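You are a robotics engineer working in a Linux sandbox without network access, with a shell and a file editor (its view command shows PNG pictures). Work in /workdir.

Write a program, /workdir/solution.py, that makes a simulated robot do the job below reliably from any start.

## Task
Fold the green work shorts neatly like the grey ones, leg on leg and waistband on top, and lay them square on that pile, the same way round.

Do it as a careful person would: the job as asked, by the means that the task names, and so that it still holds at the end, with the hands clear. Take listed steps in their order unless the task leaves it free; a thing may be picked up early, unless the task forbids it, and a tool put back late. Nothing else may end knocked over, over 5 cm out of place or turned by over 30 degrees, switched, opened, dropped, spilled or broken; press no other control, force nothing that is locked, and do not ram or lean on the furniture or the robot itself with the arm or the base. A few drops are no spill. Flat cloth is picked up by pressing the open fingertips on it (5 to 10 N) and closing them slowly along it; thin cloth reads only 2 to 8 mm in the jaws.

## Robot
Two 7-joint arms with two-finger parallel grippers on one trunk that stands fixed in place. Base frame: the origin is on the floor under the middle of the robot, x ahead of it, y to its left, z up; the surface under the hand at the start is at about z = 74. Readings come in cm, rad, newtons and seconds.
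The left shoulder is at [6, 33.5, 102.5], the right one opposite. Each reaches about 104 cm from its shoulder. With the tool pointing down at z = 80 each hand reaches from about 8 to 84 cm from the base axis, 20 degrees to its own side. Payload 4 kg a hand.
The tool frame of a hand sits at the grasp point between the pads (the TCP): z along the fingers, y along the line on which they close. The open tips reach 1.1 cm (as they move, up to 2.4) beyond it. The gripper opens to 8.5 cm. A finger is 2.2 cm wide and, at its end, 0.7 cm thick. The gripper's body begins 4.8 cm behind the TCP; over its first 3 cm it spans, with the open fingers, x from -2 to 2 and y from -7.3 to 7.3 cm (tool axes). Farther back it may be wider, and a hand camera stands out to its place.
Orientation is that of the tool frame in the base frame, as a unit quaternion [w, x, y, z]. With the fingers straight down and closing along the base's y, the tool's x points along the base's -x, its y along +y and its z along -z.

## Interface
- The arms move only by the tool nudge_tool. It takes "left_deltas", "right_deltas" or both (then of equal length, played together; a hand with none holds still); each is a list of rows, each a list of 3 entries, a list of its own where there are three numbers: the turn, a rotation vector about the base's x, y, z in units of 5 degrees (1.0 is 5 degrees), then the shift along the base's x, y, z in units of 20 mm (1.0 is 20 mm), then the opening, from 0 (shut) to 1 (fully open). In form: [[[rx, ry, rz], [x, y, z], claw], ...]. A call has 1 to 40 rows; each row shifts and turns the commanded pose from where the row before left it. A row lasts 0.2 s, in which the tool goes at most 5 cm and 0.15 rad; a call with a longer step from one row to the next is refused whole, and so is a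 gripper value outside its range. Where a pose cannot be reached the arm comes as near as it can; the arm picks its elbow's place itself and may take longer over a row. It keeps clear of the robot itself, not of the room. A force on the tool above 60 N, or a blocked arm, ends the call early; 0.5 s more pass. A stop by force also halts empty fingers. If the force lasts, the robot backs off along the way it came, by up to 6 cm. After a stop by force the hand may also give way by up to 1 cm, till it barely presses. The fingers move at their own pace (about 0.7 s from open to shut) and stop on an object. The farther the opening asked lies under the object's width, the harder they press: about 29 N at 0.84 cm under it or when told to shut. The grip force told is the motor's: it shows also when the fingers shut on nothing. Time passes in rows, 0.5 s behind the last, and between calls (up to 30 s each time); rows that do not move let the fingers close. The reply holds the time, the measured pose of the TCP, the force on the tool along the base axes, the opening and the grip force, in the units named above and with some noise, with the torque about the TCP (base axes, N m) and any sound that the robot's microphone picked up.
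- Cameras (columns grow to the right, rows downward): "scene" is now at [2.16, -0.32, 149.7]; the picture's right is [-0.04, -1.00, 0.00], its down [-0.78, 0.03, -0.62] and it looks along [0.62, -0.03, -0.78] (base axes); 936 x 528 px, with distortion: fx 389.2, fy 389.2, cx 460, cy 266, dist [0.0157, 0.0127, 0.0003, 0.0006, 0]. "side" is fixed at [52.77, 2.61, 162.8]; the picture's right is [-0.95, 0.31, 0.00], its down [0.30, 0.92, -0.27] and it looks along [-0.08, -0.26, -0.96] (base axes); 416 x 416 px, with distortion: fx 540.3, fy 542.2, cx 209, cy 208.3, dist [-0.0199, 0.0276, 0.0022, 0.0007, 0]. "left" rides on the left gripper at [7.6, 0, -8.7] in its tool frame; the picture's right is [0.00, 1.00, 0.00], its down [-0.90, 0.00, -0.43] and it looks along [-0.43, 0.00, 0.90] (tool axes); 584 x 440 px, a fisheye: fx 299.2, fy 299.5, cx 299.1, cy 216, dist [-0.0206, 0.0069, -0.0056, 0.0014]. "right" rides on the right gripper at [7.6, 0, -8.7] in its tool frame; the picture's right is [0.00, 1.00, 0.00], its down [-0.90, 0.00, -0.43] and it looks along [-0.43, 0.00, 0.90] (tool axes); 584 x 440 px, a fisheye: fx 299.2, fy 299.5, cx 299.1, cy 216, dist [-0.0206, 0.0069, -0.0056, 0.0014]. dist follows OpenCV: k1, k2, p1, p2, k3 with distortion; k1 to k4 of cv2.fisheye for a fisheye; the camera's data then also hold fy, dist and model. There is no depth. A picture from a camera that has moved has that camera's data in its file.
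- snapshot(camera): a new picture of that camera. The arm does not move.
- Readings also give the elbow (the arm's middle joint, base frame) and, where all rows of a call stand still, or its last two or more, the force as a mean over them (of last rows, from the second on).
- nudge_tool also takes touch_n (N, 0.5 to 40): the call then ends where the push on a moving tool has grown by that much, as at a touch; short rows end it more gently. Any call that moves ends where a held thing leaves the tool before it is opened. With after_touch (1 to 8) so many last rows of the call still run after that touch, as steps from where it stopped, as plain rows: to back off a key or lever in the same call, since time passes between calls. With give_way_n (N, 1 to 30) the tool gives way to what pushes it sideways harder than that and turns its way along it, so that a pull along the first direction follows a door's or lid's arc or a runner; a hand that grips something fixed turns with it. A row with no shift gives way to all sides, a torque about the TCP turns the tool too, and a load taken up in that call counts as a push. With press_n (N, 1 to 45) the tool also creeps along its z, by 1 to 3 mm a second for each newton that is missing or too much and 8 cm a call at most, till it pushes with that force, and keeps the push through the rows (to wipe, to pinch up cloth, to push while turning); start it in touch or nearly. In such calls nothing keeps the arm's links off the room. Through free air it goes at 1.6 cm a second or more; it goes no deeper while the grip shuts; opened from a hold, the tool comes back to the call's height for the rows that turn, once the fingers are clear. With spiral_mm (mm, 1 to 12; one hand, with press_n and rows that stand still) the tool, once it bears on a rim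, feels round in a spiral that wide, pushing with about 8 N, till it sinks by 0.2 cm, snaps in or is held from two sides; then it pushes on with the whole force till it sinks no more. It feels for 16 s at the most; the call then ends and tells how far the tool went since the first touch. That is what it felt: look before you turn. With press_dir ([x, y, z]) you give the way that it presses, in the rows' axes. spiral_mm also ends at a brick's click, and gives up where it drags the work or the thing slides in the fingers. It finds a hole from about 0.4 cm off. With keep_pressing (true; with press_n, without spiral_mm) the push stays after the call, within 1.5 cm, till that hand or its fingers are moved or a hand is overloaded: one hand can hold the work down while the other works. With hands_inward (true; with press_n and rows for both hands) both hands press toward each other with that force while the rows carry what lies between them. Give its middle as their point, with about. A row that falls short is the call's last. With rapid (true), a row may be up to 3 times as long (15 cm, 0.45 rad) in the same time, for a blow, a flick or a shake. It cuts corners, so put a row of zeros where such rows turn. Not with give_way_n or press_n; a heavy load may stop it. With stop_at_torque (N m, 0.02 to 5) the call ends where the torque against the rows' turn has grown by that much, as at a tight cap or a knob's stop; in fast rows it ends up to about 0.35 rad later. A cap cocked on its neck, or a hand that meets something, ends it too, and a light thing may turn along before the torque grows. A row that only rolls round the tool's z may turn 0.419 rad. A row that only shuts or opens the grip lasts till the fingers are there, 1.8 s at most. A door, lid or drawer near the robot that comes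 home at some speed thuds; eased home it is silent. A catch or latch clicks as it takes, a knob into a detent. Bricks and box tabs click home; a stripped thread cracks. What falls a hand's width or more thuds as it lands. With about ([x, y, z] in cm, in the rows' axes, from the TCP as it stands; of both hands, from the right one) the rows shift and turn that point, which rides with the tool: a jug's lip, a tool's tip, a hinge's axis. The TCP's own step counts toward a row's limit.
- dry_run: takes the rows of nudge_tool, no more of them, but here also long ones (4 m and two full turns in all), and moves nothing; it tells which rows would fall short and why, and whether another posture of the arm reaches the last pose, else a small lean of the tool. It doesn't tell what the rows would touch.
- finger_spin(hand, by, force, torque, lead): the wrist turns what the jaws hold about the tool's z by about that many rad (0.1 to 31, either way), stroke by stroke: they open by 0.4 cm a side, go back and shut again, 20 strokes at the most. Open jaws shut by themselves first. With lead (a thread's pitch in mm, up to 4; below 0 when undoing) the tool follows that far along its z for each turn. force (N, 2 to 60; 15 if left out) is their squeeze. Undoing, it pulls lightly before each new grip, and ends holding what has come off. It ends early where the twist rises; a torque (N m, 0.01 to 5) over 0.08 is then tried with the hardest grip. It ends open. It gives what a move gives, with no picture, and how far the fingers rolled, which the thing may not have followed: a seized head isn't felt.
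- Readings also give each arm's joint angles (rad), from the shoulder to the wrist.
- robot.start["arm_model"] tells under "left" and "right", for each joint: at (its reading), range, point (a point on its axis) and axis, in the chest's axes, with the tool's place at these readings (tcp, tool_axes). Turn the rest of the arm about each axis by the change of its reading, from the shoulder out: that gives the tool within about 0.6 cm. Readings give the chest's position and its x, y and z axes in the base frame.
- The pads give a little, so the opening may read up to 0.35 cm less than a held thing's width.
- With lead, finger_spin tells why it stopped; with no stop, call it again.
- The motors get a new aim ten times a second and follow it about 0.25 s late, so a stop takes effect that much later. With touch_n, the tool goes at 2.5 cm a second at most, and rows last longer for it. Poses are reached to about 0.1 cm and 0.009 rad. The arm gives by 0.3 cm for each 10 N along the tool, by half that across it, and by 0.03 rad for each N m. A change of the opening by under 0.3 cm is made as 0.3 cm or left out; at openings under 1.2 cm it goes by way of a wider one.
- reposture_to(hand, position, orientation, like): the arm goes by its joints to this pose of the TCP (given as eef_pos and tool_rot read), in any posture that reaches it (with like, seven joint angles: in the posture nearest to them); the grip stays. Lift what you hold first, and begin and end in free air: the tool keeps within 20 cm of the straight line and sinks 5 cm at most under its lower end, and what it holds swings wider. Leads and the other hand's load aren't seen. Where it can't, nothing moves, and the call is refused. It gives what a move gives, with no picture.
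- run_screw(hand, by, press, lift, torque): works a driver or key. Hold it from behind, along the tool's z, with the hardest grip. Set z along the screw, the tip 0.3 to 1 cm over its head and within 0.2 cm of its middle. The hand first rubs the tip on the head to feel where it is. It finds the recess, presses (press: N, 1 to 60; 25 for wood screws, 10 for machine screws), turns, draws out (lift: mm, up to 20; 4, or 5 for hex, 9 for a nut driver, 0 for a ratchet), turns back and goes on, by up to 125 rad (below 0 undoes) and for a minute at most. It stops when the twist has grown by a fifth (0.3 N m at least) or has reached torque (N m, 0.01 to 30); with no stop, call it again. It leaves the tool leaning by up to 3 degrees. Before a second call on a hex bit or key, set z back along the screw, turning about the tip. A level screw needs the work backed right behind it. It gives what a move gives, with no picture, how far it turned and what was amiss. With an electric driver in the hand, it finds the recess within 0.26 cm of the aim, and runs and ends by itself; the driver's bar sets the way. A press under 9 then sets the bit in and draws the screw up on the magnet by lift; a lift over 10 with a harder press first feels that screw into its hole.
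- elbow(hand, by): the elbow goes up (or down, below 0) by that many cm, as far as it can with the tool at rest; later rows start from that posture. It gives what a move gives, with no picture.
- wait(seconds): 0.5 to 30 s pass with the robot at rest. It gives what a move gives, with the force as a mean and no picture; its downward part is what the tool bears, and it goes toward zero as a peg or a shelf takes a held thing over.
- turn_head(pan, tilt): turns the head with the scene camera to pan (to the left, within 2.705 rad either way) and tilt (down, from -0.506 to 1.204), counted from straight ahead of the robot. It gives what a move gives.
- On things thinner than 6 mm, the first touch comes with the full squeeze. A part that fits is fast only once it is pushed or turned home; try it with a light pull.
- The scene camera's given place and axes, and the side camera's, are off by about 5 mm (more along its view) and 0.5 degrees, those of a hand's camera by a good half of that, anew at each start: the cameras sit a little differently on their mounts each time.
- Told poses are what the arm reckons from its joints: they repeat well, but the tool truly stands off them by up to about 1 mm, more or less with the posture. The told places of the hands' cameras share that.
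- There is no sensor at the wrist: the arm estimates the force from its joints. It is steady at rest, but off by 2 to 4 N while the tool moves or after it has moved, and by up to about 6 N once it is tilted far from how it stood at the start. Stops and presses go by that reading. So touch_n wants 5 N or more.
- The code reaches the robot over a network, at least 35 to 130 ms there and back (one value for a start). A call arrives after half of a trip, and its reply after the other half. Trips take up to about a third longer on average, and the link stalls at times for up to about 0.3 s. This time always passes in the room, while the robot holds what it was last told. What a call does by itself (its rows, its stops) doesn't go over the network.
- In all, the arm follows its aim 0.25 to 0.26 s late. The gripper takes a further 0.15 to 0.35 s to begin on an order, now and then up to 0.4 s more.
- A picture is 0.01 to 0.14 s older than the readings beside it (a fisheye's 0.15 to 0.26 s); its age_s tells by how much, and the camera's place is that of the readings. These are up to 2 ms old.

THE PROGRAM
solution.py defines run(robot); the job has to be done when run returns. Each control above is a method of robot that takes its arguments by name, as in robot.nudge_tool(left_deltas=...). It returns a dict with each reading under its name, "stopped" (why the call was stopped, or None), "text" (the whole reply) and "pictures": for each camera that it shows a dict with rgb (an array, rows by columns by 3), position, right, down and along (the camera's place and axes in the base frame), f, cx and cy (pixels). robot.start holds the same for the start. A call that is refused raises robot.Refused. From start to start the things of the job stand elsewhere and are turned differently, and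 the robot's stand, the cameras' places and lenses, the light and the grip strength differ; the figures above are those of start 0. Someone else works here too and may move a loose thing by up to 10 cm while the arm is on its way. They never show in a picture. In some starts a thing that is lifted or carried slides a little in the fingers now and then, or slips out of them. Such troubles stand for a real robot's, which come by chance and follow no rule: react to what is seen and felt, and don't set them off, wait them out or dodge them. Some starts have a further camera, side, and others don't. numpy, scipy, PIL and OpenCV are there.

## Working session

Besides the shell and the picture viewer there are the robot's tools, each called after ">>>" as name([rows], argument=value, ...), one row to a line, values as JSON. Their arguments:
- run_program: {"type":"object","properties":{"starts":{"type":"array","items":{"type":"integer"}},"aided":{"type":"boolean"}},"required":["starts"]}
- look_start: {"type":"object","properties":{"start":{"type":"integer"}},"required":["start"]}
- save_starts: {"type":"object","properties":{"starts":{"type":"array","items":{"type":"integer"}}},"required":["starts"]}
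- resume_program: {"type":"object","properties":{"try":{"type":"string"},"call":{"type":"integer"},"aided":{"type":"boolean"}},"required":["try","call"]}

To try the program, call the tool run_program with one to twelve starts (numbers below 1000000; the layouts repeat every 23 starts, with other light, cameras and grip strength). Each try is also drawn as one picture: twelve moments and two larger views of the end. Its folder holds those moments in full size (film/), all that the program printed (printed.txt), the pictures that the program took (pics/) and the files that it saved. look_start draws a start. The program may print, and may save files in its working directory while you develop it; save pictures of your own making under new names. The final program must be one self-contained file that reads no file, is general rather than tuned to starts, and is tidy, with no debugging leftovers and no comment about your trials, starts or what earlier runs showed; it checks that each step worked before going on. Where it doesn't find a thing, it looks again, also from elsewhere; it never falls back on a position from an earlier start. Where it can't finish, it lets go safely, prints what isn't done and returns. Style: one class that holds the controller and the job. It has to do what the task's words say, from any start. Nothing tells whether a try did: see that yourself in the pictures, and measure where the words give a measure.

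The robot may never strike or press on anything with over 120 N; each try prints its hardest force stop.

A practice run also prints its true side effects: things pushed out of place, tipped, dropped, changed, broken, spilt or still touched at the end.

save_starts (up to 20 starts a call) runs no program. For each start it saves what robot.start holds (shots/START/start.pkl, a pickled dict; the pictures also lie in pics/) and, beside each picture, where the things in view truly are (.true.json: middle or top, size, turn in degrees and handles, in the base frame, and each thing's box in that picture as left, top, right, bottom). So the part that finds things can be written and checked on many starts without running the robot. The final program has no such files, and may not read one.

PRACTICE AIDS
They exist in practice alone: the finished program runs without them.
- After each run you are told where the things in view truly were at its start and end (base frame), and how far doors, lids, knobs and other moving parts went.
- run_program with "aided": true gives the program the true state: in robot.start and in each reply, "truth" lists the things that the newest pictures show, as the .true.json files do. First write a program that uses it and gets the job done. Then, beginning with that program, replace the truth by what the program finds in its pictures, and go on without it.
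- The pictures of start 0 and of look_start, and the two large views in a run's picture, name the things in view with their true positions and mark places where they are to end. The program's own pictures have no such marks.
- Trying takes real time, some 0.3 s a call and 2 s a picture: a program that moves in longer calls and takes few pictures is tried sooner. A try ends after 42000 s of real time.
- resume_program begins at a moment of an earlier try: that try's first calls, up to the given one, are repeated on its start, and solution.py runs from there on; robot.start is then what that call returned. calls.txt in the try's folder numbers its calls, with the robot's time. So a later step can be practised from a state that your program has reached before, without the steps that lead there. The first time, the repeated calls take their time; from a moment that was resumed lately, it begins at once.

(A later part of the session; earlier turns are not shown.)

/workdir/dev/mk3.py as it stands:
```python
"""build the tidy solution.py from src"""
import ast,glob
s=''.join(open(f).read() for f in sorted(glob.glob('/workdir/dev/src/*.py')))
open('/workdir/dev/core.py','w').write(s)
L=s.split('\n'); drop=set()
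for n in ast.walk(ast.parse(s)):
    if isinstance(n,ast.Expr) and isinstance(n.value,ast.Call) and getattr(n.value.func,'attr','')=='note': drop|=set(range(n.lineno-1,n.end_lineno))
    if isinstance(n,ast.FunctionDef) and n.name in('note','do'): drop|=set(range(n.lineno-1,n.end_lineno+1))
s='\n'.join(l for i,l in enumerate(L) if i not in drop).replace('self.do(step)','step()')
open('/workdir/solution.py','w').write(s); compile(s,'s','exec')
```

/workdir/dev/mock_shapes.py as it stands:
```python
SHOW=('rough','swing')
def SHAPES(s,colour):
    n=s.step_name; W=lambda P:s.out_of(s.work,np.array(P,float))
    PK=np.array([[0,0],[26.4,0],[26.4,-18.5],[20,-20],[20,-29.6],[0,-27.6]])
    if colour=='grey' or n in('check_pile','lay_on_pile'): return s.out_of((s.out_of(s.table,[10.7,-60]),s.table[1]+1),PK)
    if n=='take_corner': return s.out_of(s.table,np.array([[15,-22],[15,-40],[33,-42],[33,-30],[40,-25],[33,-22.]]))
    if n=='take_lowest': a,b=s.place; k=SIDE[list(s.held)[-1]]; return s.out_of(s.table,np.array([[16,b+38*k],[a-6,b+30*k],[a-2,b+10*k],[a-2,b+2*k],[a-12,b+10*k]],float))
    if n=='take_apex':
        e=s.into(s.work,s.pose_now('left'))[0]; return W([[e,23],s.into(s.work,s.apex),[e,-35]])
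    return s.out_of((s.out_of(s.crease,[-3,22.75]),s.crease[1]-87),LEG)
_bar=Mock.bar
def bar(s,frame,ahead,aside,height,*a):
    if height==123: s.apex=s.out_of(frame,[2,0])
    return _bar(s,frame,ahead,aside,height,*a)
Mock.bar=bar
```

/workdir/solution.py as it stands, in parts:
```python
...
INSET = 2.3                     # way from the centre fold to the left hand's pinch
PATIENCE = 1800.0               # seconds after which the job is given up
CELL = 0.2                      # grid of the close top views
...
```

```bash
cd /workdir; sed -n 400,780p solution.py
```

```text
        """Take tips of the cloth, given for each hand as (point, way inward), after a close look."""
        def pose_for(hand, heading=None, give=90.0):
            point, inward = tips[hand]
            pose = self.touch_pose(hand, point + inside * self.unit(inward), inward + 180 if heading is None else heading,
                                   opening, 0.7, give=give, **limits)
            arm = self.skeleton(hand, pose)[0]
            if any(self.gap(arm, self.skeleton(other, self.pose_now(other))[0]) < 12 for other in self.held):
                raise RuntimeError("the tip of the cloth lies too near the other arm")
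            return pose

        self.opening.update({hand: opening for hand in tips})
        unsure = list(tips)
        for _ in range(3):
            self.travel({hand: self.hover_over(pose_for(hand)) for hand in unsure})
            expected = {hand: tips[hand][0] for hand in unsure}
            for hand, point in expected.items():
                tips[hand] = self.tip_of(self.close_view(hand, point, 18), near=point, within=11)
            unsure = [hand for hand in unsure if np.linalg.norm(tips[hand][0] - expected[hand]) > 3.5]
            if not unsure:
                break
        poses = {hand: pose_for(hand) for hand in tips}
        for hand in tips:
            if abs(poses[hand][3] - self.heading[hand]) > 60:
                poses[hand] = pose_for(hand, self.heading[hand], 30)
        self.move({hand: self.raised(pose, 5) for hand, pose in poses.items()})
        self.shut_on_cloth(poses)
        self.held.update({hand: tips[hand][1] - pose[3] for hand, pose in poses.items()})
        self.check_hold()
        self.misses = 0

    def close_view(self, hand, point, radius):
        """The part of the shorts that a hand's camera sees around a point."""
        shape = self.shape_of(self.look(hand), "green", point, radius, self.ground(point) + 0.6)
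        if shape is None:
            raise RuntimeError("the cloth is not where it was")
        return shape

    def holding(self, hand, point, cloth, lean=0.0):
        """A pose at a point in which the cloth runs out of the jaws in a given direction."""
        direction = self.away(hand, point)
        heading = self.wrap(cloth - self.held[hand], self.wrap(self.heading[hand], direction))
        return self.pose_at(hand, point, float(np.clip(heading, direction - 125, direction + 125)), lean)

    def bar(self, frame, ahead, aside, height, span, rise=0.0):
        """Places for both hands, a span apart across a frame, the right one higher by a rise;
        they come back from a given distance ahead as far as their reach needs."""
        half = np.sqrt(span ** 2 - rise ** 2) / 2
        for shortened in np.arange(ahead, ahead - 60, -1.0):
            points = {hand: self.spot(frame, shortened, aside + side * half, height - side * rise / 2)
                      for hand, side in SIDE.items()}
            if all(self.in_reach(hand, point) for hand, point in points.items()):
                return points
        raise RuntimeError("the hands cannot both reach the place")

    def carry(self, stations, back=0.0, **options):
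        """Move what both hands hold through places. The cloth leaves each pair of jaws toward the
        other hand, turned back toward the robot by a given angle."""
        def choices(hand, points):
            cloth = self.bearing(points[OTHER[hand]] - points[hand]) - SIDE[hand] * back
            return [(0, self.holding(hand, points[hand], cloth, lean)) for lean in range(0, 41, 5)]

        poses = [self.roomiest({hand: choices(hand, points) for hand in HANDS}) for points in stations]
        self.move({hand: [pair[hand] for pair in poses] for hand in HANDS}, **options)

    def span(self):
        return float(np.linalg.norm(self.pose_now("left")[:3] - self.pose_now("right")[:3]))

    # ------------------------------------------------------------------- sight

    @staticmethod
    def project(camera, points):
        """Pixels at which a camera sees points."""
        offset = np.asarray(points, float) - np.asarray(camera["position"])
        x, y, z = (offset @ np.asarray(camera[axis]) for axis in ("right", "down", "along"))
        k = list(camera.get("dist", [0] * 5))
        if camera.get("model") == "fisheye":
            radius = np.maximum(np.hypot(x, y), 1e-9)
            angle = np.arctan2(radius, z)
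            scale = angle * np.polyval([*k[3::-1], 1], angle ** 2) / radius
            u, v = x * scale, y * scale
        else:
            a, b = x / np.maximum(z, 1e-3), y / np.maximum(z, 1e-3)
            r2 = np.minimum(a * a + b * b, 9)
            scale = np.polyval([k[4], k[1], k[0], 1], r2)
            u = a * scale + 2 * k[2] * a * b + k[3] * (r2 + 2 * a * a)
            v = b * scale + k[2] * (r2 + 2 * b * b) + 2 * k[3] * a * b
        return np.stack([camera["cx"] + camera["f"] * u, camera["cy"] + camera.get("fy", camera["f"]) * v], -1)

    @staticmethod
    def colours(camera):
        """Masks of table top, green and grey. A camera's colour cast shifts all hues alike, so the
        table's hue is found as the one from which the other two lie at their known distances."""
        red, green, blue = np.log(cv2.GaussianBlur(camera["rgb"].astype(np.float32), (0, 0), 1.0) + 2).transpose(2, 0, 1)
        tint, cool, lit = red + blue - 2 * green, blue - red, green > np.log(40)
        counts = np.histogram2d(tint[lit], cool[lit], 200, [[-1, 1], [-1, 1]])[0]
        common = np.log1p(cv2.GaussianBlur(counts, (0, 0), 2.0) / 10)
        score = (2 * common + np.roll(common, 25, 0) + np.roll(common, (-11, -21), (0, 1)))[76:99, 48:100]
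        best = (np.array(np.unravel_index(score.argmax(), score.shape)) + [76.5, 48.5]) / 100 - 1
        tint, cool = tint - best[0], cool - best[1]
        beige = (abs(tint) < 0.06) & (abs(cool) < 0.08) & lit
        light = green - np.median(green[beige] if beige.any() else green)
        return {"table": beige & (light > -0.45),
                "green": (tint < -0.11) & (tint > -0.55) & (abs(cool) < 0.25) & (green > np.log(22)),
                "grey": (tint > 0.02) & (cool > 0.11) & (light < 0.1)}

    def sample(self, camera, image, points):
        """An image's values at a grid of points in space."""
        pixels = np.clip(self.project(camera, points), -10, 1e4).astype(np.float32)
        return cv2.remap(image.astype(np.float32), pixels[..., 0], pixels[..., 1], cv2.INTER_LINEAR)

    def top_view(self, camera, image, corner, size, height, cell=CELL):
        """An image resampled on a level plane; rows run along x and columns along y from a corner."""
        steps = np.arange(0, size, cell)
        x, y = np.meshgrid(corner[0] + steps, corner[1] + steps, indexing="ij")
        return self.sample(camera, image, np.dstack([x, y, np.full_like(x, height)])), np.dstack([x, y])

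    @staticmethod
    def largest(mask):
        """The largest blob of a mask, with its holes filled, and its outline as (row, column)."""
        mask = cv2.morphologyEx(mask.astype(np.uint8), cv2.MORPH_OPEN, np.ones((3, 3), np.uint8))
        outlines = cv2.findContours(mask, cv2.RETR_EXTERNAL, cv2.CHAIN_APPROX_NONE)[0]
        if not outlines:
            return mask, np.zeros((0, 2))
        outline = max(outlines, key=cv2.contourArea)
        return cv2.drawContours(np.zeros_like(mask), [outline], -1, 1, -1), outline[:, 0, ::-1].astype(float)

    def shape_of(self, camera, colour, centre, radius, height):
        """Top view of the largest thing of a colour on the table around a centre, or None."""
        corner = np.asarray(centre[:2], float) - radius
        view, grid = self.top_view(camera, self.colours(camera)[colour], corner, 2 * radius, height)
        ahead, aside = self.into(self.table, grid).transpose(2, 0, 1)
        mask, outline = self.largest((view > 0.5) & (ahead > -3) & (aside < 0.5) & (aside > 2.5 - self.table_width))
        if mask.sum() * CELL ** 2 < 6:
            return None
        depth = cv2.distanceTransform(mask, cv2.DIST_L2, 5) - cv2.distanceTransform(1 - mask, cv2.DIST_L2, 5)
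        hidden = np.uint8(self.top_view(camera, camera["clear"], corner, 2 * radius, height)[0] < 0.5)
        hidden[[0, -1]] = hidden[:, [0, -1]] = 1
        seen = cv2.dilate(hidden, np.ones((5, 5), np.uint8))[tuple(np.int32(outline).T)] == 0
        if seen.sum() < 10:
            return None
        return {"camera": camera, "corner": corner, "cells": grid[mask > 0], "edge": corner + outline[seen] * CELL,
                "cover": grid[(mask | hidden) > 0], "area": mask.sum() * CELL ** 2,
                "depth": cv2.GaussianBlur(np.float64(depth) * CELL, (0, 0), 1.0)}

    @staticmethod
    def depth_in(shape, points):
        """How far points lie inside a shape (below 0: outside)."""
        return map_coordinates(shape["depth"], ((np.atleast_2d(points) - shape["corner"]) / CELL).T, order=1, mode="nearest")

    def tip_of(self, shape, direction=None, near=None, within=np.inf):
        """A sharp tip of a shape as (point, way inward): the one that stands out in a direction,
        else the one near a point, else the sharpest of all."""
        edge, cells = shape["edge"], shape["cover"]
        around = cKDTree(cells)
        score = -30 * around.query_ball_point(edge, 2.9, return_length=True) * CELL ** 2 / (np.pi * 2.9 ** 2)
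        if direction is not None:
            score += edge @ self.unit(direction)
        if near is not None:
            distance = np.linalg.norm(edge - near, axis=1)
            if distance.min() > within:
                raise RuntimeError("the cloth is not where it was")
            score -= np.where(distance > within, np.inf, 0.7 * distance * (direction is None))
        point = edge[score.argmax()]
        return point, self.bearing(cells[around.query_ball_point(point, 3.0)].mean(0) - point)

    def silhouette(self):
        """The hanging shorts as the head camera sees them: cells as (way down from the hands, way
        to the left of their middle), in the upright plane through the hands."""
        hands = [hand for hand in HANDS if hand in self.held]
        tips = np.array([self.pose_now(hand)[:3] for hand in hands])
        middle = tips.mean(0)
        across = self.bearing(tips[0] - tips[1]) if len(tips) == 2 else self.bearing(middle) + 90
        self.turn_head(middle - [0, 0, 32])
        camera = self.look("scene")
        down, aside = np.meshgrid(np.arange(-4, 80, VIEW_CELL), np.arange(-45, 45, VIEW_CELL), indexing="ij")
        points = middle + np.dstack([aside[..., None] * self.unit(across), -down])
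        mask, _ = self.largest(self.sample(camera, self.colours(camera)["green"], points) > 0.5)
        cells = np.column_stack([down[mask > 0], aside[mask > 0]])
        for hand, offset in zip(hands, (tips[:, :2] - middle[:2]) @ self.unit(across)):
            if (np.linalg.norm(cells - [0, offset], axis=1) < 40 / len(hands)).sum() * VIEW_CELL ** 2 < 15:
                del self.held[hand]
                raise RuntimeError(f"the shorts don't hang from the {hand} hand")
        return cells

    def edge_line(self, points, direction):
        """Direction and one point of the straight line along which most of the points lie."""
        if len(points) < 10:
            raise RuntimeError("the folded shorts have no straight edge")
        dx, dy, x, y = cv2.fitLine(np.float32(points), cv2.DIST_HUBER, 0.3, 0.01, 0.01).ravel()
        return (self.bearing([dx, dy]) - direction + 90) % 180 - 90 + direction, np.array([x, y], float)

    def find_table(self, cameras):
        """Take the frame and width of the table under the green shorts from pictures; tell whether they show them."""
        corner = np.array([0.0, -130.0])
        views = [[self.top_view(camera, masks[colour], corner, 240, TABLE, VIEW_CELL)[0] for colour in ("table", "green")]
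                 for camera, masks in zip(cameras, map(self.colours, cameras))]
        top, green = np.max(views, axis=0) > 0.5
        solid, heap = (cv2.morphologyEx(np.uint8(mask), cv2.MORPH_OPEN, np.ones((11, 11), np.uint8))
                       for mask in (top | green, green))
        parts = cv2.connectedComponents(solid)[1]
        part = np.bincount(parts[self.largest(heap)[0] > 0], minlength=1).argmax()
        mask, outline = self.largest(parts == part)
        if part == 0 or mask.sum() * VIEW_CELL ** 2 < 4000:
            return False
        edge = corner + outline * VIEW_CELL
        turns = np.arange(-45, 45, 0.5)
        piles = [sum((np.bincount(np.int32(axis - axis.min())) ** 2).sum() for axis in self.into((0, yaw), edge).T)
                 for yaw in turns]
        yaw = turns[np.argmax(piles)]
        ahead, aside = self.into((0, yaw), edge).T
        front = ahead < np.percentile(ahead, 3) + 80
        sides = []
        for values, within in ((ahead[front], 25), (-aside[front], 25), (aside, 8)):
            values = values[values < np.percentile(values, 2) + within]
            mode = values.min() + np.convolve(np.bincount(np.int32(values - values.min())), [1, 1]).argmax()
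            on_line = values[abs(values - mode) < 2]
            if len(on_line) * VIEW_CELL < 45:
                return False
            sides.append(np.median(on_line))
        self.table = (self.out_of((0, yaw), [sides[0], -sides[1]]), yaw)
        self.table_width = -sides[1] - sides[2]
        return 90 < self.table_width < 110

    def measure_parcel(self, shape, yaw=None):
        """Measures of folded shorts: a frame at the corner where their two folds meet, with the
        first axis toward the waistband, and their length and width. Without a yaw to start from,
        the gap between waistband and hems tells which way round they lie."""
        edge = shape["edge"]
        if yaw is None:
            yaw = min(cv2.minAreaRect(np.float32(edge))[2] + np.arange(4) * 90,
                      key=lambda turn: (edge @ self.unit(turn - 45)).max() - shape["cells"].mean(0) @ self.unit(turn - 45))
        for _ in range(3):
            ahead, aside = self.into((0, yaw), edge).T
            along, across = (ahead - ahead.min()) / np.ptp(ahead), (aside.max() - aside) / np.ptp(aside)
            side_yaw, side = self.edge_line(edge[(across < 0.25) & (abs(along - 0.5) < 0.36)], yaw)
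            fold_yaw, fold = self.edge_line(edge[(along < 0.25) & (abs(across - 0.46) < 0.33)], yaw + 90)
            yaw = (side_yaw + fold_yaw - 90) / 2
        frame = (self.out_of((0, yaw), [fold @ self.unit(yaw), side @ self.unit(yaw + 90)]), self.wrap(yaw))
        ahead, aside = self.into(frame, edge).T
        band = (ahead > 0.7 * ahead.max()) & (aside < -2.5) & (aside > -14)
        return {"frame": frame, "length": float(np.median(ahead[band])) if band.any() else 0.0,
                "width": float(-np.percentile(aside, 2)), "skew": fold_yaw - 90 - side_yaw}

    def fit_leg(self, shape, frame):
        """Fit one leg's outline to a shape, from a first guess of its frame. Gives the frame and,
        for each stretch of the outline, how far inside the shape its points lie."""
        stretches = [np.linspace(a, b, 3 + int(np.linalg.norm(a - b) / 1.5))[1:-1] for a, b in zip(LEG, np.roll(LEG, -1, 0))]
        points = np.vstack(stretches)
        fit = least_squares(lambda p: self.depth_in(shape, self.out_of((p[:2], p[2]), points)),
                            [*frame[0], frame[1]], loss="soft_l1", f_scale=0.5, x_scale=[1, 1, 2])
        frame = (fit.x[:2], fit.x[2])
        return frame, [self.depth_in(shape, self.out_of(frame, stretch)) for stretch in stretches]

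    # ------------------------------------------------------------------ survey

    def survey(self):
        """Find the table and the pile, and choose the place of work."""
        cameras = [self.robot.start["pictures"]["scene"]]
        for apart, point in ((41, [55, -14]), (18, [50, -40]), (41, [55, 15]), (18, [35, -50])):
            self.move({hand: self.pose_at(hand, [38, apart * side, 96], (apart - 21) * side) for hand, side in SIDE.items()})
            self.untwist(HANDS)
            self.turn_head(np.array([*point, TABLE]))
            cameras.append(self.look("scene"))
            if self.find_table(cameras):
                break
        else:
            raise RuntimeError("the table with the shorts is not in sight")
        self.measure_pile(*self.out_of(self.table, [[23, 25 - self.table_width], [50, 30 - self.table_width], [25, -45]]))
        self.crease = self.choose_crease()
        ahead, aside = self.into(self.table, self.crease[0])
        self.work = (self.out_of(self.table, [min(ahead, 14), aside]), self.table[1])
        return self.take_corner

    def measure_pile(self, *places):
        """Look for the pile at places with the right hand's camera, and measure it from right above."""
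        self.opening["right"] = JAW
        for middle in places:
            for _ in range(4):
                shape = self.inspect("right", "grey", middle, PILE, self.table[1])
                if shape is None or shape["area"] < 200:
                    break
                expected, middle = middle, shape["cells"].mean(0)
                if np.linalg.norm(middle - expected) < 5:
                    self.pile = self.measure_parcel(shape)
                    return
        raise RuntimeError("the pile is not in sight")

    def runway(self, crease):
        """The line along which the shorts are trailed onto the table, as a frame at its near end,
        and its length. It runs at a slant, which draws the hem of the lower leg out sideways."""
        frame, steps = (self.out_of(crease, [-9, 0]), crease[1] - 28), np.arange(60.0)
        distances = [np.linalg.norm(self.out_of(frame, np.column_stack([steps, np.full_like(steps, side * SEAM / 2)]))
                                    - SHOULDER[hand][:2], axis=1) for hand, side in SIDE.items()]
        return frame, steps[np.max(distances, axis=0) < 97].max(initial=0)

    def choose_crease(self):
        """The frame in which the spread shorts are on the free table and best within reach."""
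        pile = self.into(self.table, self.pile["frame"][0])[1]

        def score(crease):
            ends = {hand: self.out_of(crease, [-9, 21 * side]) for hand, side in SIDE.items()}
            waist, hem = self.into(self.table, self.out_of(crease, [[[0, 23], [18, 23]], [[0, -23], [30, -25]]]))
            margins = [waist[0, 0] - 5, hem[0, 0] - 5, *(-6 - waist[:, 1]), *(hem[:, 1] - pile),
                       (self.runway(crease)[1] - 46) / 3, *((end[0] - 20) / 2 for end in ends.values()),
                       *((np.linalg.norm(end - SHOULDER[hand][:2]) - 22) / 2 for hand, end in ends.items()),
                       (99 - np.linalg.norm(self.out_of(crease, [30, -23]) - SHOULDER["right"][:2])) / 2]
            return -np.exp(-np.array(margins)).sum()

        return max(((self.out_of(self.table, [ahead, pile / 2 + aside]), self.table[1] + turn)
                    for turn in range(0, 21, 2) for ahead in range(6, 24) for aside in range(-8, 1)), key=score)

    # --------------------------------------------------------------- spreading

    def take_corner(self):
        """Take the sharpest tip of the shorts that is easy to get at, however they lie; with the
        left hand unless it is far for that one or on the pile's side. Later tries go deeper into
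        the cloth, where a narrow pinch takes the top layer alone."""
        def hand_for(point, most):
            left_of_pile = self.into(self.pile["frame"], middle)[1] > 0
            return "left" if left_of_pile and self.in_reach("left", [*point, TABLE], most) else "right"

        self.fallback, self.tries["take_lowest"] = self.take_corner, 0
        self.park()
        middle = self.overview(TABLE + 3)["cells"].mean(0)
        shape = self.inspect(hand_for(middle, 35), "green", middle, self.ground(middle) + 0.7, radius=40)
        ahead, aside = self.into(self.table, shape["edge"]).T
        distance = np.min([np.linalg.norm(shape["edge"] - shoulder[:2], axis=1) for shoulder in SHOULDER.values()], axis=0)
        easy = (ahead > 2) & (aside < -7) & (distance < 96)
        if easy.any():
            shape["edge"] = shape["edge"][easy]
        tip, attempt = self.tip_of(shape), self.tries["take_corner"] % 3
        if hand_for(tip[0], 48) != hand_for(middle, 35):
            self.park()
        opening, inside = [(6.2, 3.9), (4.2, 0.9), (5.2, 2.4)][attempt]
        if self.ground(middle) == PILE:
            opening, inside = 4.2 + 0.5 * attempt, 4.2
        self.pinch_tips({hand_for(tip[0], 48): tip}, opening, inside)
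        return self.take_lowest

    def hang(self, hand, wanted):
        """Let the shorts hang from one hand over the place on the table that is nearest to the
        wanted one and in reach of both hands; gives that place and how far down they hang."""
        def cost(place):
            own, other = (np.linalg.norm(self.out_of(self.table, place) - SHOULDER[name][:2]) for name in (hand, OTHER[hand]))
            return np.linalg.norm(np.subtract(place, wanted)) + 20 * max(0, own - 93, other - 88)

        if OTHER[hand] in self.held:
            self.release([OTHER[hand]])
        self.park()
        now, place = self.pose_now(hand), np.array(min(itertools.product(range(16, 46), range(-50, -17)), key=cost))
        top = self.holding(hand, self.spot(self.table, *place, 146), self.table[1] - 90 * SIDE[hand])
        rise = self.pose_at(hand, [*(now[:2] + top[:2]) / 2, max(now[2] + 5, 108)], now[3])
        self.move({hand: [self.raised(now, 5), rise, top] if now[2] < 120 else top}, rest=2)
        return place, min(self.silhouette()[:, 0].max(), DIAGONAL)

    def trail(self, hand, places):
        """Take one hand through places over the table, with the cloth trailing behind it."""
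        points = [self.spot(self.table, *place) for place in places]
        behind = self.bearing(points[0] - points[-1])
        self.move({hand: [self.holding(hand, point, behind) for point in points]}, pace=4.2)
        return behind

    def take_lowest(self):
        """Let the shorts hang from the newest grip, trail their lowest tip on the table and take it.
        The hand goes farther than it sinks, so that the tip doesn't stay tucked under."""
        if self.tries["take_lowest"] > 7 or self.misses > 1:
            return self.put_down
        self.tries["take_apex"] = self.tries["take_waist"] = 0
        hand = list(self.held)[-1]
        start, length = self.hang(hand, (42, -34 - 16 * SIDE[hand]))
        ends = np.column_stack([np.arange(16, 40), np.full(24, min(start[1] + 40 * SIDE[hand], -7))])
        end = ends[np.linalg.norm(self.out_of(self.table, ends) - SHOULDER[hand][:2], axis=1).clip(0, 44).argmax()]
        touch, drop = TABLE + length + 2 - 5 * self.misses, np.clip(np.linalg.norm(end - start) - 15, 27, 30)
        behind = self.trail(hand, [(*start, touch), (*(start + end) / 2, touch - 0.38 * drop), (*end, max(touch - drop, 92))])
        tip = self.tip_of(self.overview(), (behind + self.wrap(self.table[1] - 90 * SIDE[hand], behind)) / 2,
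                          near=self.out_of(self.table, start), within=26)
        self.pinch_tips({OTHER[hand]: tip}, inside=1.6 if self.tries["take_lowest"] % 3 else 3.5)
        return self.stretch

    def stretch(self):
        """Draw the two tips apart: how far the cloth sags between them and to which side its bulk
```

```bash
cd /workdir; sed -n 780,1157p solution.py
```

```text
        """Draw the two tips apart: how far the cloth sags between them and to which side its bulk
        hangs tell which corners they are."""
        first = np.clip(self.span(), 24, 34)
        self.lift(4)
        self.carry([self.bar(self.work, 26, 0, 135, first)])
        self.carry([self.bar(self.work, 26, 0, 135, SEAM - 1)], pace=1.5, rest=2, touch_n=12)
        if self.span() < SEAM - 3:
            return self.take_lowest
        down, aside = self.silhouette().T
        sag, self.drop = down[abs(aside) < 4].min(initial=50), down.max()
        taut = sag < 5
        if self.drop < (50 if taut else 42) or len(down) * VIEW_CELL ** 2 < (1200 if taut else 850):
            return self.take_lowest
        bulk = aside[down > 32].mean()
        if taut:
            return self.turn_over if bulk > -3 else self.hand_over
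        if abs(bulk) < 4.5 and sag > 10:
            return self.take_waist
        return self.take_apex if bulk > 0 else self.hand_over

    def lay_roughly(self, hand, least_slant):
        """Trail what hangs between the hands onto the table and free a hand; gives the trail's far end
        and direction. It is as near, as slanted and as short as that hand needs to reach there."""
        def on_trail(ahead, slant, way, aside=0.0):
            return self.out_of((self.out_of(self.work, [ahead, 23]), self.work[1] - slant), [way, aside])

        def cost(choice):
            ahead, slant, way = choice
            beyond = np.linalg.norm(on_trail(*choice, -5 - 6 * SIDE[hand]) - SHOULDER[hand][:2]) - 90
            return 10 * max(0, beyond) + slant - 3 * way - ahead

        span, nearest = self.span() - 2, 8 - self.into(self.table, self.work[0])[0]
        choices = itertools.product(np.linspace(4, nearest, 4), range(least_slant, 60, 5), range(26, 41, 2))
        ahead, slant, way = min(choices, key=cost)
        drop, turn = 1.4 * way - 16, np.clip(2 * slant - 50, 0, 40)
        stations = [self.bar((on_trail(ahead, slant, share * way), self.work[1] - share * turn), 0, -span / 2, 123 - sunk, span)
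                    for share, sunk in ((0.75, -10), (1, 0), (0.9, 0.2 * drop), (0.38, 0.7 * drop), (0, drop))]
        stations[-1][hand][2] = 83
        stations.append({name: np.array([*point[:2], 83]) for name, point in stations[-1].items()})
        self.carry(stations, pace=4.2)
        self.release([hand])
        return on_trail(ahead, slant, way, -5 - 6 * SIDE[hand]), self.work[1] - slant

    def take_apex(self):
        """Held by a waist corner (left) and the far hem corner, the shorts hang in a point: the other hem corner."""
        if self.tries["take_apex"] > 2:
            return self.take_lowest
        end, direction = self.lay_roughly("right", 25)
        self.pinch_tips({"right": self.tip_of(self.overview(), direction + 25, near=end, within=16)}, opening=5.5, inside=1.8)
        return self.stretch

    def take_waist(self):
        """Held by both hem corners, the shorts hang with the waist down."""
        if self.tries["take_waist"] > 2:
            return self.take_lowest
        end, direction = self.lay_roughly("left", 0)
        self.park()
        self.pinch_tips({"left": self.tip_of(self.overview(), direction + 50, near=end, within=22)})
        return self.stretch

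    def put_down(self):
        """Let the shorts sink onto the free table in a heap, for a fresh start."""
        hand = list(self.held)[-1]
        place, _ = self.hang(hand, (38, -34))
        self.trail(hand, [(*place, 135), (22, -28, TABLE + 5)])
        self.release([hand])
        return self.take_corner

    def hand_over(self):
        """The right hand has a waist corner: lay it down for the left hand."""
        (ahead, aside), length = self.hang("right", (45, -38))
        self.trail("right", [(ahead, aside, TABLE + length), (min(ahead, 35), -22, 110), (26, -30, 92), (18, -42, TABLE + 1.5)])
        corner = self.pose_now("right")[:2]
        self.release(["right"])
        self.park()
        self.pinch_tips({"left": self.tip_of(self.overview(), near=corner, within=10)})
        return self.take_lowest

    # ----------------------------------------------------------------- folding

    def lay_leg(self, tilt, swing):
        """Held by one side seam, the shorts hang open: carry or swing the lower leg out and trail it on the
        table until it lies flat. Raising the hem first makes the waistband hang straight; holding the waist
        higher by a tilt keeps the inner corner of the hem from turning under. What the left arm lacks in
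        reach is made up by the right hand going farther ahead, and by a longer swing or a draw to the left."""
        def at(way, aside, slant, height, rise):
            return self.bar((self.out_of(runway, [way, aside]), self.crease[1] - slant), 0, 0, height, SEAM, rise)

        runway, far = self.runway(self.crease)
        lack = np.clip(47 - far, 2 if swing else 0, 7)
        far, slant, run_up = min(far + lack + 0.4 * tilt, 49 if swing else 58), 28 - 2.7 * lack, 16 + 1.6 * lack
        top = at(far - 1, -0.85 * tilt, slant, 138 - 0.2 * tilt, 2 - 1.2 * tilt)
        reach = self.into(runway, (top["left"] + top["right"]) / 2)[0]
        way = min(48, reach + 4) if swing else far - 2
        out = [top, at(way, -0.85 * tilt, slant, 129, -tilt), at(min(0.7 * far, way - 4), -0.75 * tilt, slant, 121, -tilt)]
        if swing:
            self.carry([at(reach - run_up, -0.4 * tilt, slant - 14, 138, -tilt)], back=80, rest=6)
            self.carry(out, back=80, pace=[(run_up + 5.4) / 2.8, 4.7, 4.7], rapid=True)
        else:
            self.carry([self.bar(self.work, 22, -0.5 * tilt, 137, SEAM, 15 - 2.5 * tilt)], back=80, rest=4)
            self.carry(out, back=80)
        draw = 0 if swing else np.clip(46 - reach, 0, 0.8 * tilt)
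        self.carry([at(18, 2 - 0.4 * tilt + draw, 0.64 * slant, 106, 4 - 0.5 * tilt),
                    self.bar(self.crease, -9, 0, TABLE + 20, SEAM, 10)], back=80)
        self.leg = self.leg_between(*self.out_of(self.crease, LANDING - lack * np.array([[0.4, 0.4], [1.4, 0.4]])))

    def turn_over(self):
        """Change to the corners of the other leg, which lie flat and can be taken by their very tips.
        Shorts that hang down to the table need a swing where the runway is short."""
        swing = self.runway(self.crease)[1] < 46 and self.drop > 58 or self.tries["turn_over"] % 4 == 0
        self.tries["take_lowest"] = 0
        self.lay_leg(8 if swing else 0, swing)
        return self.take_seam

    def take_seam(self):
        """Put the held seam down, well in from the table's edge, and take the other one. After a short span, a
        corner may have lain tucked under: unless the shorts then hang at full length, they are turned over once more."""
        ahead = max(-4, 8 - self.into(self.table, self.out_of(self.crease, [0, 20]))[0])
        self.carry([self.bar((self.out_of(self.crease, [ahead, 20]), self.crease[1] + 13), 0, -20.5, TABLE + 4, 41)], back=80)
        self.release(HANDS)
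        self.pinch_tips({hand: (self.out_of(self.leg, CORNER[hand]), self.crease[1] - 135 * side) for hand, side in SIDE.items()},
                        opening=4.6, inside=1.2, reverse=30)
        self.lift(4)
        short = SEAM - self.span()
        if -4 < short < 0.7:
            self.carry([self.bar((self.crease[0], self.crease[1] + 8), 14, 0, 100, SEAM, 8),
                        self.bar(self.work, 20, 0, 122, SEAM, 12)], back=80)
            return self.lay_again
        step = self.stretch()
        return self.lay_again if step == self.turn_over and short < 5 and self.drop > 60 else step

    def lay_again(self):
        """Lay the lower leg for good, with a swing where the runway is short. Where both ways
        can work, every third try goes the other way."""
        far = self.runway(self.crease)[1]
        swing = far < 46 or (far < 48) != (self.tries["lay_again"] % 3 == 0)
        self.lay_leg(8 if swing else np.clip(far - 42, 5, 9), swing)
        return self.fold_legs

    def leg_between(self, waist, hem):
        """The frame of a leg whose outer corners are at these points."""
        yaw = self.bearing(hem - waist) - self.bearing(LEG[6] - LEG[1])
        return self.out_of(((waist + hem) / 2, yaw), -(LEG[1] + LEG[6]) / 2), yaw

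    def fold_legs(self):
        """Lay the held leg on the other, the waist corner first, so that the curved seam rolls out flat."""
        def go(left, right):
            self.move({hand: [self.holding(hand, self.spot(self.leg, down, out, TABLE + height), self.leg[1] + INWARD[hand])
                              for down, out, height in path] for hand, path in zip(HANDS, (left, right))}, pace=3)

        corners = {hand: self.out_of(self.leg, CORNER[hand]) for hand in HANDS}
        go([(1.5, 0, 14), (1, 5, 13), (1, 9, 12)], [(45, 0, 25), (44.5, 8, 22), (44, 17, 18)])
        shapes = {hand: self.close_view(hand, corners[hand], 30) for hand in HANDS}
        waist, hem = (self.tip_of(shapes[hand], near=corners[hand], within=12)[0] for hand in HANDS)
        self.leg = self.leg_between(waist, hem)
        missing = cKDTree(shapes["right"]["cover"]).query(self.out_of(self.leg, np.linspace(LEG[6], LEG[7], 7)[1:5]))[0].max()
        slack = 0.25 * min(self.tries["fold_legs"] - 1, 4)
        if np.linalg.norm(waist - hem) < SEAM + 1 - slack or missing > 2.4 + slack:
            print("The lower leg doesn't lie flat.")
            return self.take_seam
        go([(1, 15.3, 6.5)] + [(1, 16.8, 1.6)] * 3, [(43.3, 25, 13), (39.5, 25.5, 11), (41, 27, 6), (44, 28, 1.6)])
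        self.release(HANDS)
        self.fallback = self.check_legs
        return self.check_legs

    def check_legs(self):
        """See whether the legs lie on each other; if not, lift the upper one again."""
        self.park()
        self.measure_pile(self.out_of(self.pile["frame"], [12, -13]))
        shape = self.inspect("right", "green", self.out_of(self.leg, [24, 14]), TABLE + 0.7, self.leg[1] + 90)
        self.leg, depths = self.fit_leg(shape, self.leg)
        depths = np.hstack([depths[0] - 0.5, *depths[1:]])              # the thick waistband looks longer
        misfit = abs(depths - depths.mean().clip(-0.7, 0.7)).max()      # the camera's error changes the overall size
        if misfit < 2.3:
            return self.take_middle
        print("The legs don't lie evenly on each other.")
        if misfit > 8:
            return self.take_corner
        self.pinch_tips({hand: (self.out_of(self.leg, CORNER[hand]), self.leg[1] + INWARD[hand]) for hand in HANDS},
                        opening=4.0, inside=3.0, reverse=30)
        return self.stretch

    def take_middle(self):
        """Pinch both legs at each end of the line of the second fold; lifted there, they hang folded.
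        The left hand turns to keep the arms apart. A turn of the right one would twist the hems, so
        where more room is needed, it pinches first and then leans out of the way."""
        def pinch(hands):
            self.shut_on_cloth({hand: self.raised(poses[hand], -5) for hand in hands}, 8.0)
            self.held.update({hand: outward + 90 * (SIDE[hand] - 1) - poses[hand][3] for hand in hands})
            self.check_hold()

        outward, options = self.leg[1] + 90, {hand: [] for hand in HANDS}
        points = dict(zip(HANDS, self.out_of(self.leg, [[self.pile["length"] - 1.7, INSET], [self.pile["length"] - 0.8, 25.5]])))
        for hand, turn, lean in itertools.product(HANDS, range(0, 61, 10), range(2, 51, 6)):
            with contextlib.suppress(RuntimeError):
                pose = self.touch_pose(hand, points[hand], outward - turn * SIDE[hand], WIDE, 6.0,
                                       give=0, preferred=lean, reverse=99)
                options[hand].append((turn ** 2 / 30 if hand == "left" else turn ** 3 / 20, pose))
        if not all(options.values()):
            raise RuntimeError("the hands cannot get at the fold")
        poses = self.roomiest(options)
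        crowded = self.misses or self.gap(*(self.skeleton(hand, pose)[0] for hand, pose in poses.items())) < 13
        if crowded:
            poses["right"] = min(options["right"], key=lambda option: option[0])[1]
        self.opening.update(left=WIDE, right=WIDE)
        self.travel({"right": poses["right"]})
        self.untwist(["right"], inward=0.1)
        if crowded:
            pinch(["right"])
            self.lean_aside("right", outward + np.arange(40, 0, -5))
            poses = self.roomiest({**options, "right": [(0, self.pose_now("right"))]})
        self.travel({"left": poses["left"]})
        pinch(["left"] if crowded else HANDS)
        return self.lay_on_pile

    def lean_aside(self, hand, directions):
        """Raise a hand a little and lean it toward the first of some directions that its arm allows."""
        pose = self.raised(self.pose_now(hand), 3)
        for direction in directions:
            lean = self.least_lean(hand, pose[:3], direction)
            if lean is not None and lean < 63:
                self.move({hand: [pose, np.r_[pose[:4], lean * self.unit(direction)]]})
                return

    def descent(self, span):
        """Places for both hands that trail the hanging fold onto the pile, waistband first, and drag
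        it smooth. Where an arm is too short for the pile's far end, they come in at a slant and then
        swing square. Where the left one is too short even for that, they end left of the place, and
        the way that the right hand still has to pull the shorts is given too."""
        pile, aside = self.pile["frame"], -INSET - 0.6 - 0.035 * self.wrap(self.held["left"])
        ends = {"left": np.array([WIDE / 2 - 0.3, aside]), "right": np.array([WIDE / 2 - 0.5, aside - span])}
        for hand, end in ends.items():      # a hand that leans out holds the fold behind its fingertips
            reach = end - self.into(pile, SHOULDER[hand])
            end[0] += 0.1 * reach[0] * max(0, 1 - ARM / np.linalg.norm(reach))
        square = self.bearing(ends["right"] - ends["left"]) + self.allowance[2]
        for pull, drag, slant in sorted(itertools.product(range(10), range(5, -5, -3), range(-30, 40, 2)),
                                        key=lambda choice: 10 * choice[0] - 2 * choice[1] + abs(choice[2])):
            stations = []
            for way, height, share in ((self.pile["length"] - 2 + drag, 24.3, 1), (max(19, 16 + drag), 16.5, 1), (8, 9.8, 1),
                                       (2.5, 5, 0.6), (0.5, 3.2, -0.1), (0, 2.3 + 0.02 * abs(slant), 0)):
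                left = ends["left"] + self.allowance[:2] + [0.17 * pull, pull] + way * self.unit(slant)
                right = left + span * self.unit(square + share * slant)
                stations.append({"left": self.spot(pile, *left, PILE + height), "right": self.spot(pile, *right, PILE + height)})
            if all(self.in_reach(hand, point, 70) for points in reversed(stations) for hand, point in points.items()):
                return stations, pull
        raise RuntimeError("the pile is out of the hands' reach")

    def lay_on_pile(self):
        """Lift the fold, so that the shorts hang doubled, carry them over and lay them on the pile."""
        def on_the_way(share, height):
            place = start["left"][:2] + share * (stations[0]["left"] - start["left"])[:2]
            first, last = (self.bearing(ends["right"] - ends["left"]) for ends in (start, stations[0]))
            ridge = span * self.unit(first + share * self.wrap(last - first))
            return {"left": np.array([*place, height]), "right": np.array([*place + ridge, height])}

        start = {hand: self.pose_now(hand)[:3] for hand in HANDS}
        span = np.linalg.norm((start["left"] - start["right"])[:2]) - 1
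        stations, pull = self.descent(span + 0.7)
        self.lift(5)
        self.carry([on_the_way(*stage) for stage in ((0, 95), (0.2, 102), (0.5, 105), (0.75, 105), (1, 105))], pace=3.5, rest=3)
        cells = self.silhouette()
        if cells[:, 0].max() > self.pile["length"] + 5:
            raise RuntimeError("the fold has fallen open")
        self.carry(stations, pace=3)
        if pull:
            self.release(["left"], 2.2)
            self.move({"right": self.pose_now("right") + np.r_[pull * self.unit(self.pile["frame"][1] - 90), 0, 0, 0, 0]}, pace=1)
        self.release(HANDS, 3.5)
        self.fallback, self.misses = self.check_pile, 0
        clear = {hand: self.hover_over(self.pose_now(hand)) for hand in HANDS}
        self.move({hand: self.pose_at(hand, pose[:3], pose[3], min(30, np.linalg.norm(pose[4:])))
                   for hand, pose in clear.items()})
        return self.check_pile

    def ease_waist(self, parcel):
        """Stroke the waistband to the right by its outer corner, which squares the top half of the shorts."""
        pile = self.pile["frame"]
        tip, _ = self.tip_of(parcel, pile[1] - 10, near=self.out_of(pile, [self.pile["length"], -16]), within=8)
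        ahead, aside = self.into(pile, tip)
        start = self.pose_on("right", self.spot(pile, ahead - 2.3, aside + 2.1, PILE + 0.7), self.away("right", tip), reverse=99)
        stroke = self.out_of((0, pile[1]), [max(0, self.pile["length"] + 0.6 - ahead), min(0, -18 - aside)])
        end = start + np.r_[stroke, 0, 0, 0, 0]
        self.release(["right"], 0.0)
        self.move({"right": [self.raised(start, 5), start]}, pace=[4.7, 2.5])
        self.move({"right": [start] * 3 + [end]}, pace=0.7, press_n=6.0, press_dir=[0, 0, -1])
        self.move({"right": self.raised(end, 5)})

    def pat_flat(self, parcel):
        """With shut fingers, press down what the pinches have left standing: the waist corner and the second fold."""
        spots = [self.spot(parcel["frame"], parcel["length"] - way, 0.8 * way - 17.2, PILE + 0.6) for way in (4.2, 2.7, 1.2)]
        spots += [self.spot(parcel["frame"], 1.6, aside, PILE + 0.9) for aside in np.linspace(-24.5, -2.5, 5)]
        poses = [self.pose_on("right", spot, self.away("right", spot), reverse=99)
                 for spot in spots if self.in_reach("right", spot, 55)]
        if poses:
            self.release(["right"], 0.0)
            self.move({"right": [self.raised(pose, by) for pose in poses for by in (5, 0, 0, 0, 5)]},
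                      pace=[4.7, 2.5, 2.5, 2.5, 4.7] * len(poses))

    def review(self, slack):
        """Look at the shorts on the pile; gives their shape and measures, and what is wrong by more than a slack."""
        pile = self.pile["frame"]
        middle = self.out_of(pile, [13, -14])
        self.opening["right"] = JAW
        shape = self.inspect("right", "green", middle, PILE + 1.2, pile[1])
        bare = self.shape_of(shape["camera"], "grey", middle, 16, PILE)
        parcel = self.measure_parcel(shape, pile[1])
        outline, own = self.into(pile, shape["edge"]), self.into(parcel["frame"], shape["edge"])
        edges = np.array([outline.min(0) - [-0.2, -self.pile["width"] - 1.3], outline.max(0) - [self.pile["length"] + 0.9, 0.2]])
        past_waist = own[:, 0].max() - parcel["length"] - 0.8       # a raised waist corner looks longer
        sticking_out = max(-own[:, 0].min(), own[:, 1].max(), past_waist)
        return {**shape, **parcel}, [fault for fault, found in (
            ("off the pile's edges", abs(edges).max() > 2.2 + slack or bare and bare["depth"].max() > 3.2),
            ("not the size of the grey ones", abs(edges[1] - edges[0]).max() > 2.2 + slack),
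            ("not square", sticking_out > 1.5 + slack or abs(parcel["skew"]) > 7 + 2 * slack),
            ("tucked under at the hems", self.depth_in(shape, self.out_of(parcel["frame"], [17, -26]))[0] < -slack)) if found]

    def check_pile(self):
        """Smooth the shorts and measure how they lie on the pile; begin again if they aren't neat and square on it."""
        self.park()
        pile = self.pile["frame"]
        parcel, faults = self.review(2.0)
        if not faults and not self.misses:
            side_turn = self.wrap(parcel["frame"][1] - pile[1]) - parcel["skew"] / 2
            if side_turn > 5.5 or self.into(pile, parcel["edge"])[:, 1].max() > 1.8:
                self.ease_waist(parcel)
                parcel, _ = self.review(2.0)
            self.pat_flat(parcel)
        parcel, faults = self.review(0.0)
        if not faults:
            return None
        if self.reading["clock"] > PATIENCE - 600:
            print(f"Not done: the folded shorts are {' and '.join(faults)}.")
            return None
        print(f"The folded shorts are {' and '.join(faults)}.")
        corner, yaw = parcel["frame"]
        miss = np.array([*self.into(pile, corner) - [0.3, -0.6], self.wrap(yaw - pile[1])])
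        self.allowance = np.clip(self.allowance - 0.5 * miss, [-2, -2, -6], [2, 2, 6])
        return self.take_corner

    # --------------------------------------------------------------------- job

    def recover(self):
        """Go on from whatever the hands still hold."""
        self.misses += 1
        if self.crease is None:
            return self.survey
        empty = [hand for hand in HANDS if hand not in self.held]
        if empty:
            self.release(empty)
        for hand in empty:
            if self.pose_now(hand)[2] < TRANSIT:
                with contextlib.suppress(RuntimeError):
                    self.move({hand: self.hover_over(self.pose_now(hand))})
        if self.held:
            self.fallback = self.take_corner
            return self.take_lowest
        return self.fallback if self.misses < 3 else self.take_corner

    def run(self):
        step = self.survey
        while step and self.reading["clock"] < PATIENCE and self.misses < 8:
            self.tries[step.__name__] += 1
            try:
                step = step()
            except (RuntimeError, ValueError) as trouble:
                print(f"Setback: {trouble}.")
                step = self.recover
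        if step:
            print("Not done: the green shorts don't lie neatly folded on the pile.")
        for last in ([self.put_down] if self.held else []) + [lambda: self.release(HANDS)] + ([self.park] if self.work else []):
            try:
                last()
            except RuntimeError as trouble:
                print(f"While letting go: {trouble}.")


def run(robot):
    ShortsFolder(robot).run()
```

```bash
cd /workdir; grep -ln "PATIENCE = 1800" dev/src/*.py; sed -i 's/PATIENCE = 1800.0/PATIENCE = 1500.0/' dev/src/*.py; python dev/mk3.py; diff solution.py dev/final_v2.py; cp solution.py dev/final_v2.py; python -c "import ast;ast.parse(open('solution.py').read());print('ok')"; timeout 200 python dev/mock.py 13 | tail -5
```

```text
dev/src/00_head.py
32c32
< PATIENCE = 1500.0               # seconds after which the job is given up
---
> PATIENCE = 1800.0               # seconds after which the job is given up
ok
13 t=159 check_pile [4, 25, 40] [0, 5, 0]
```

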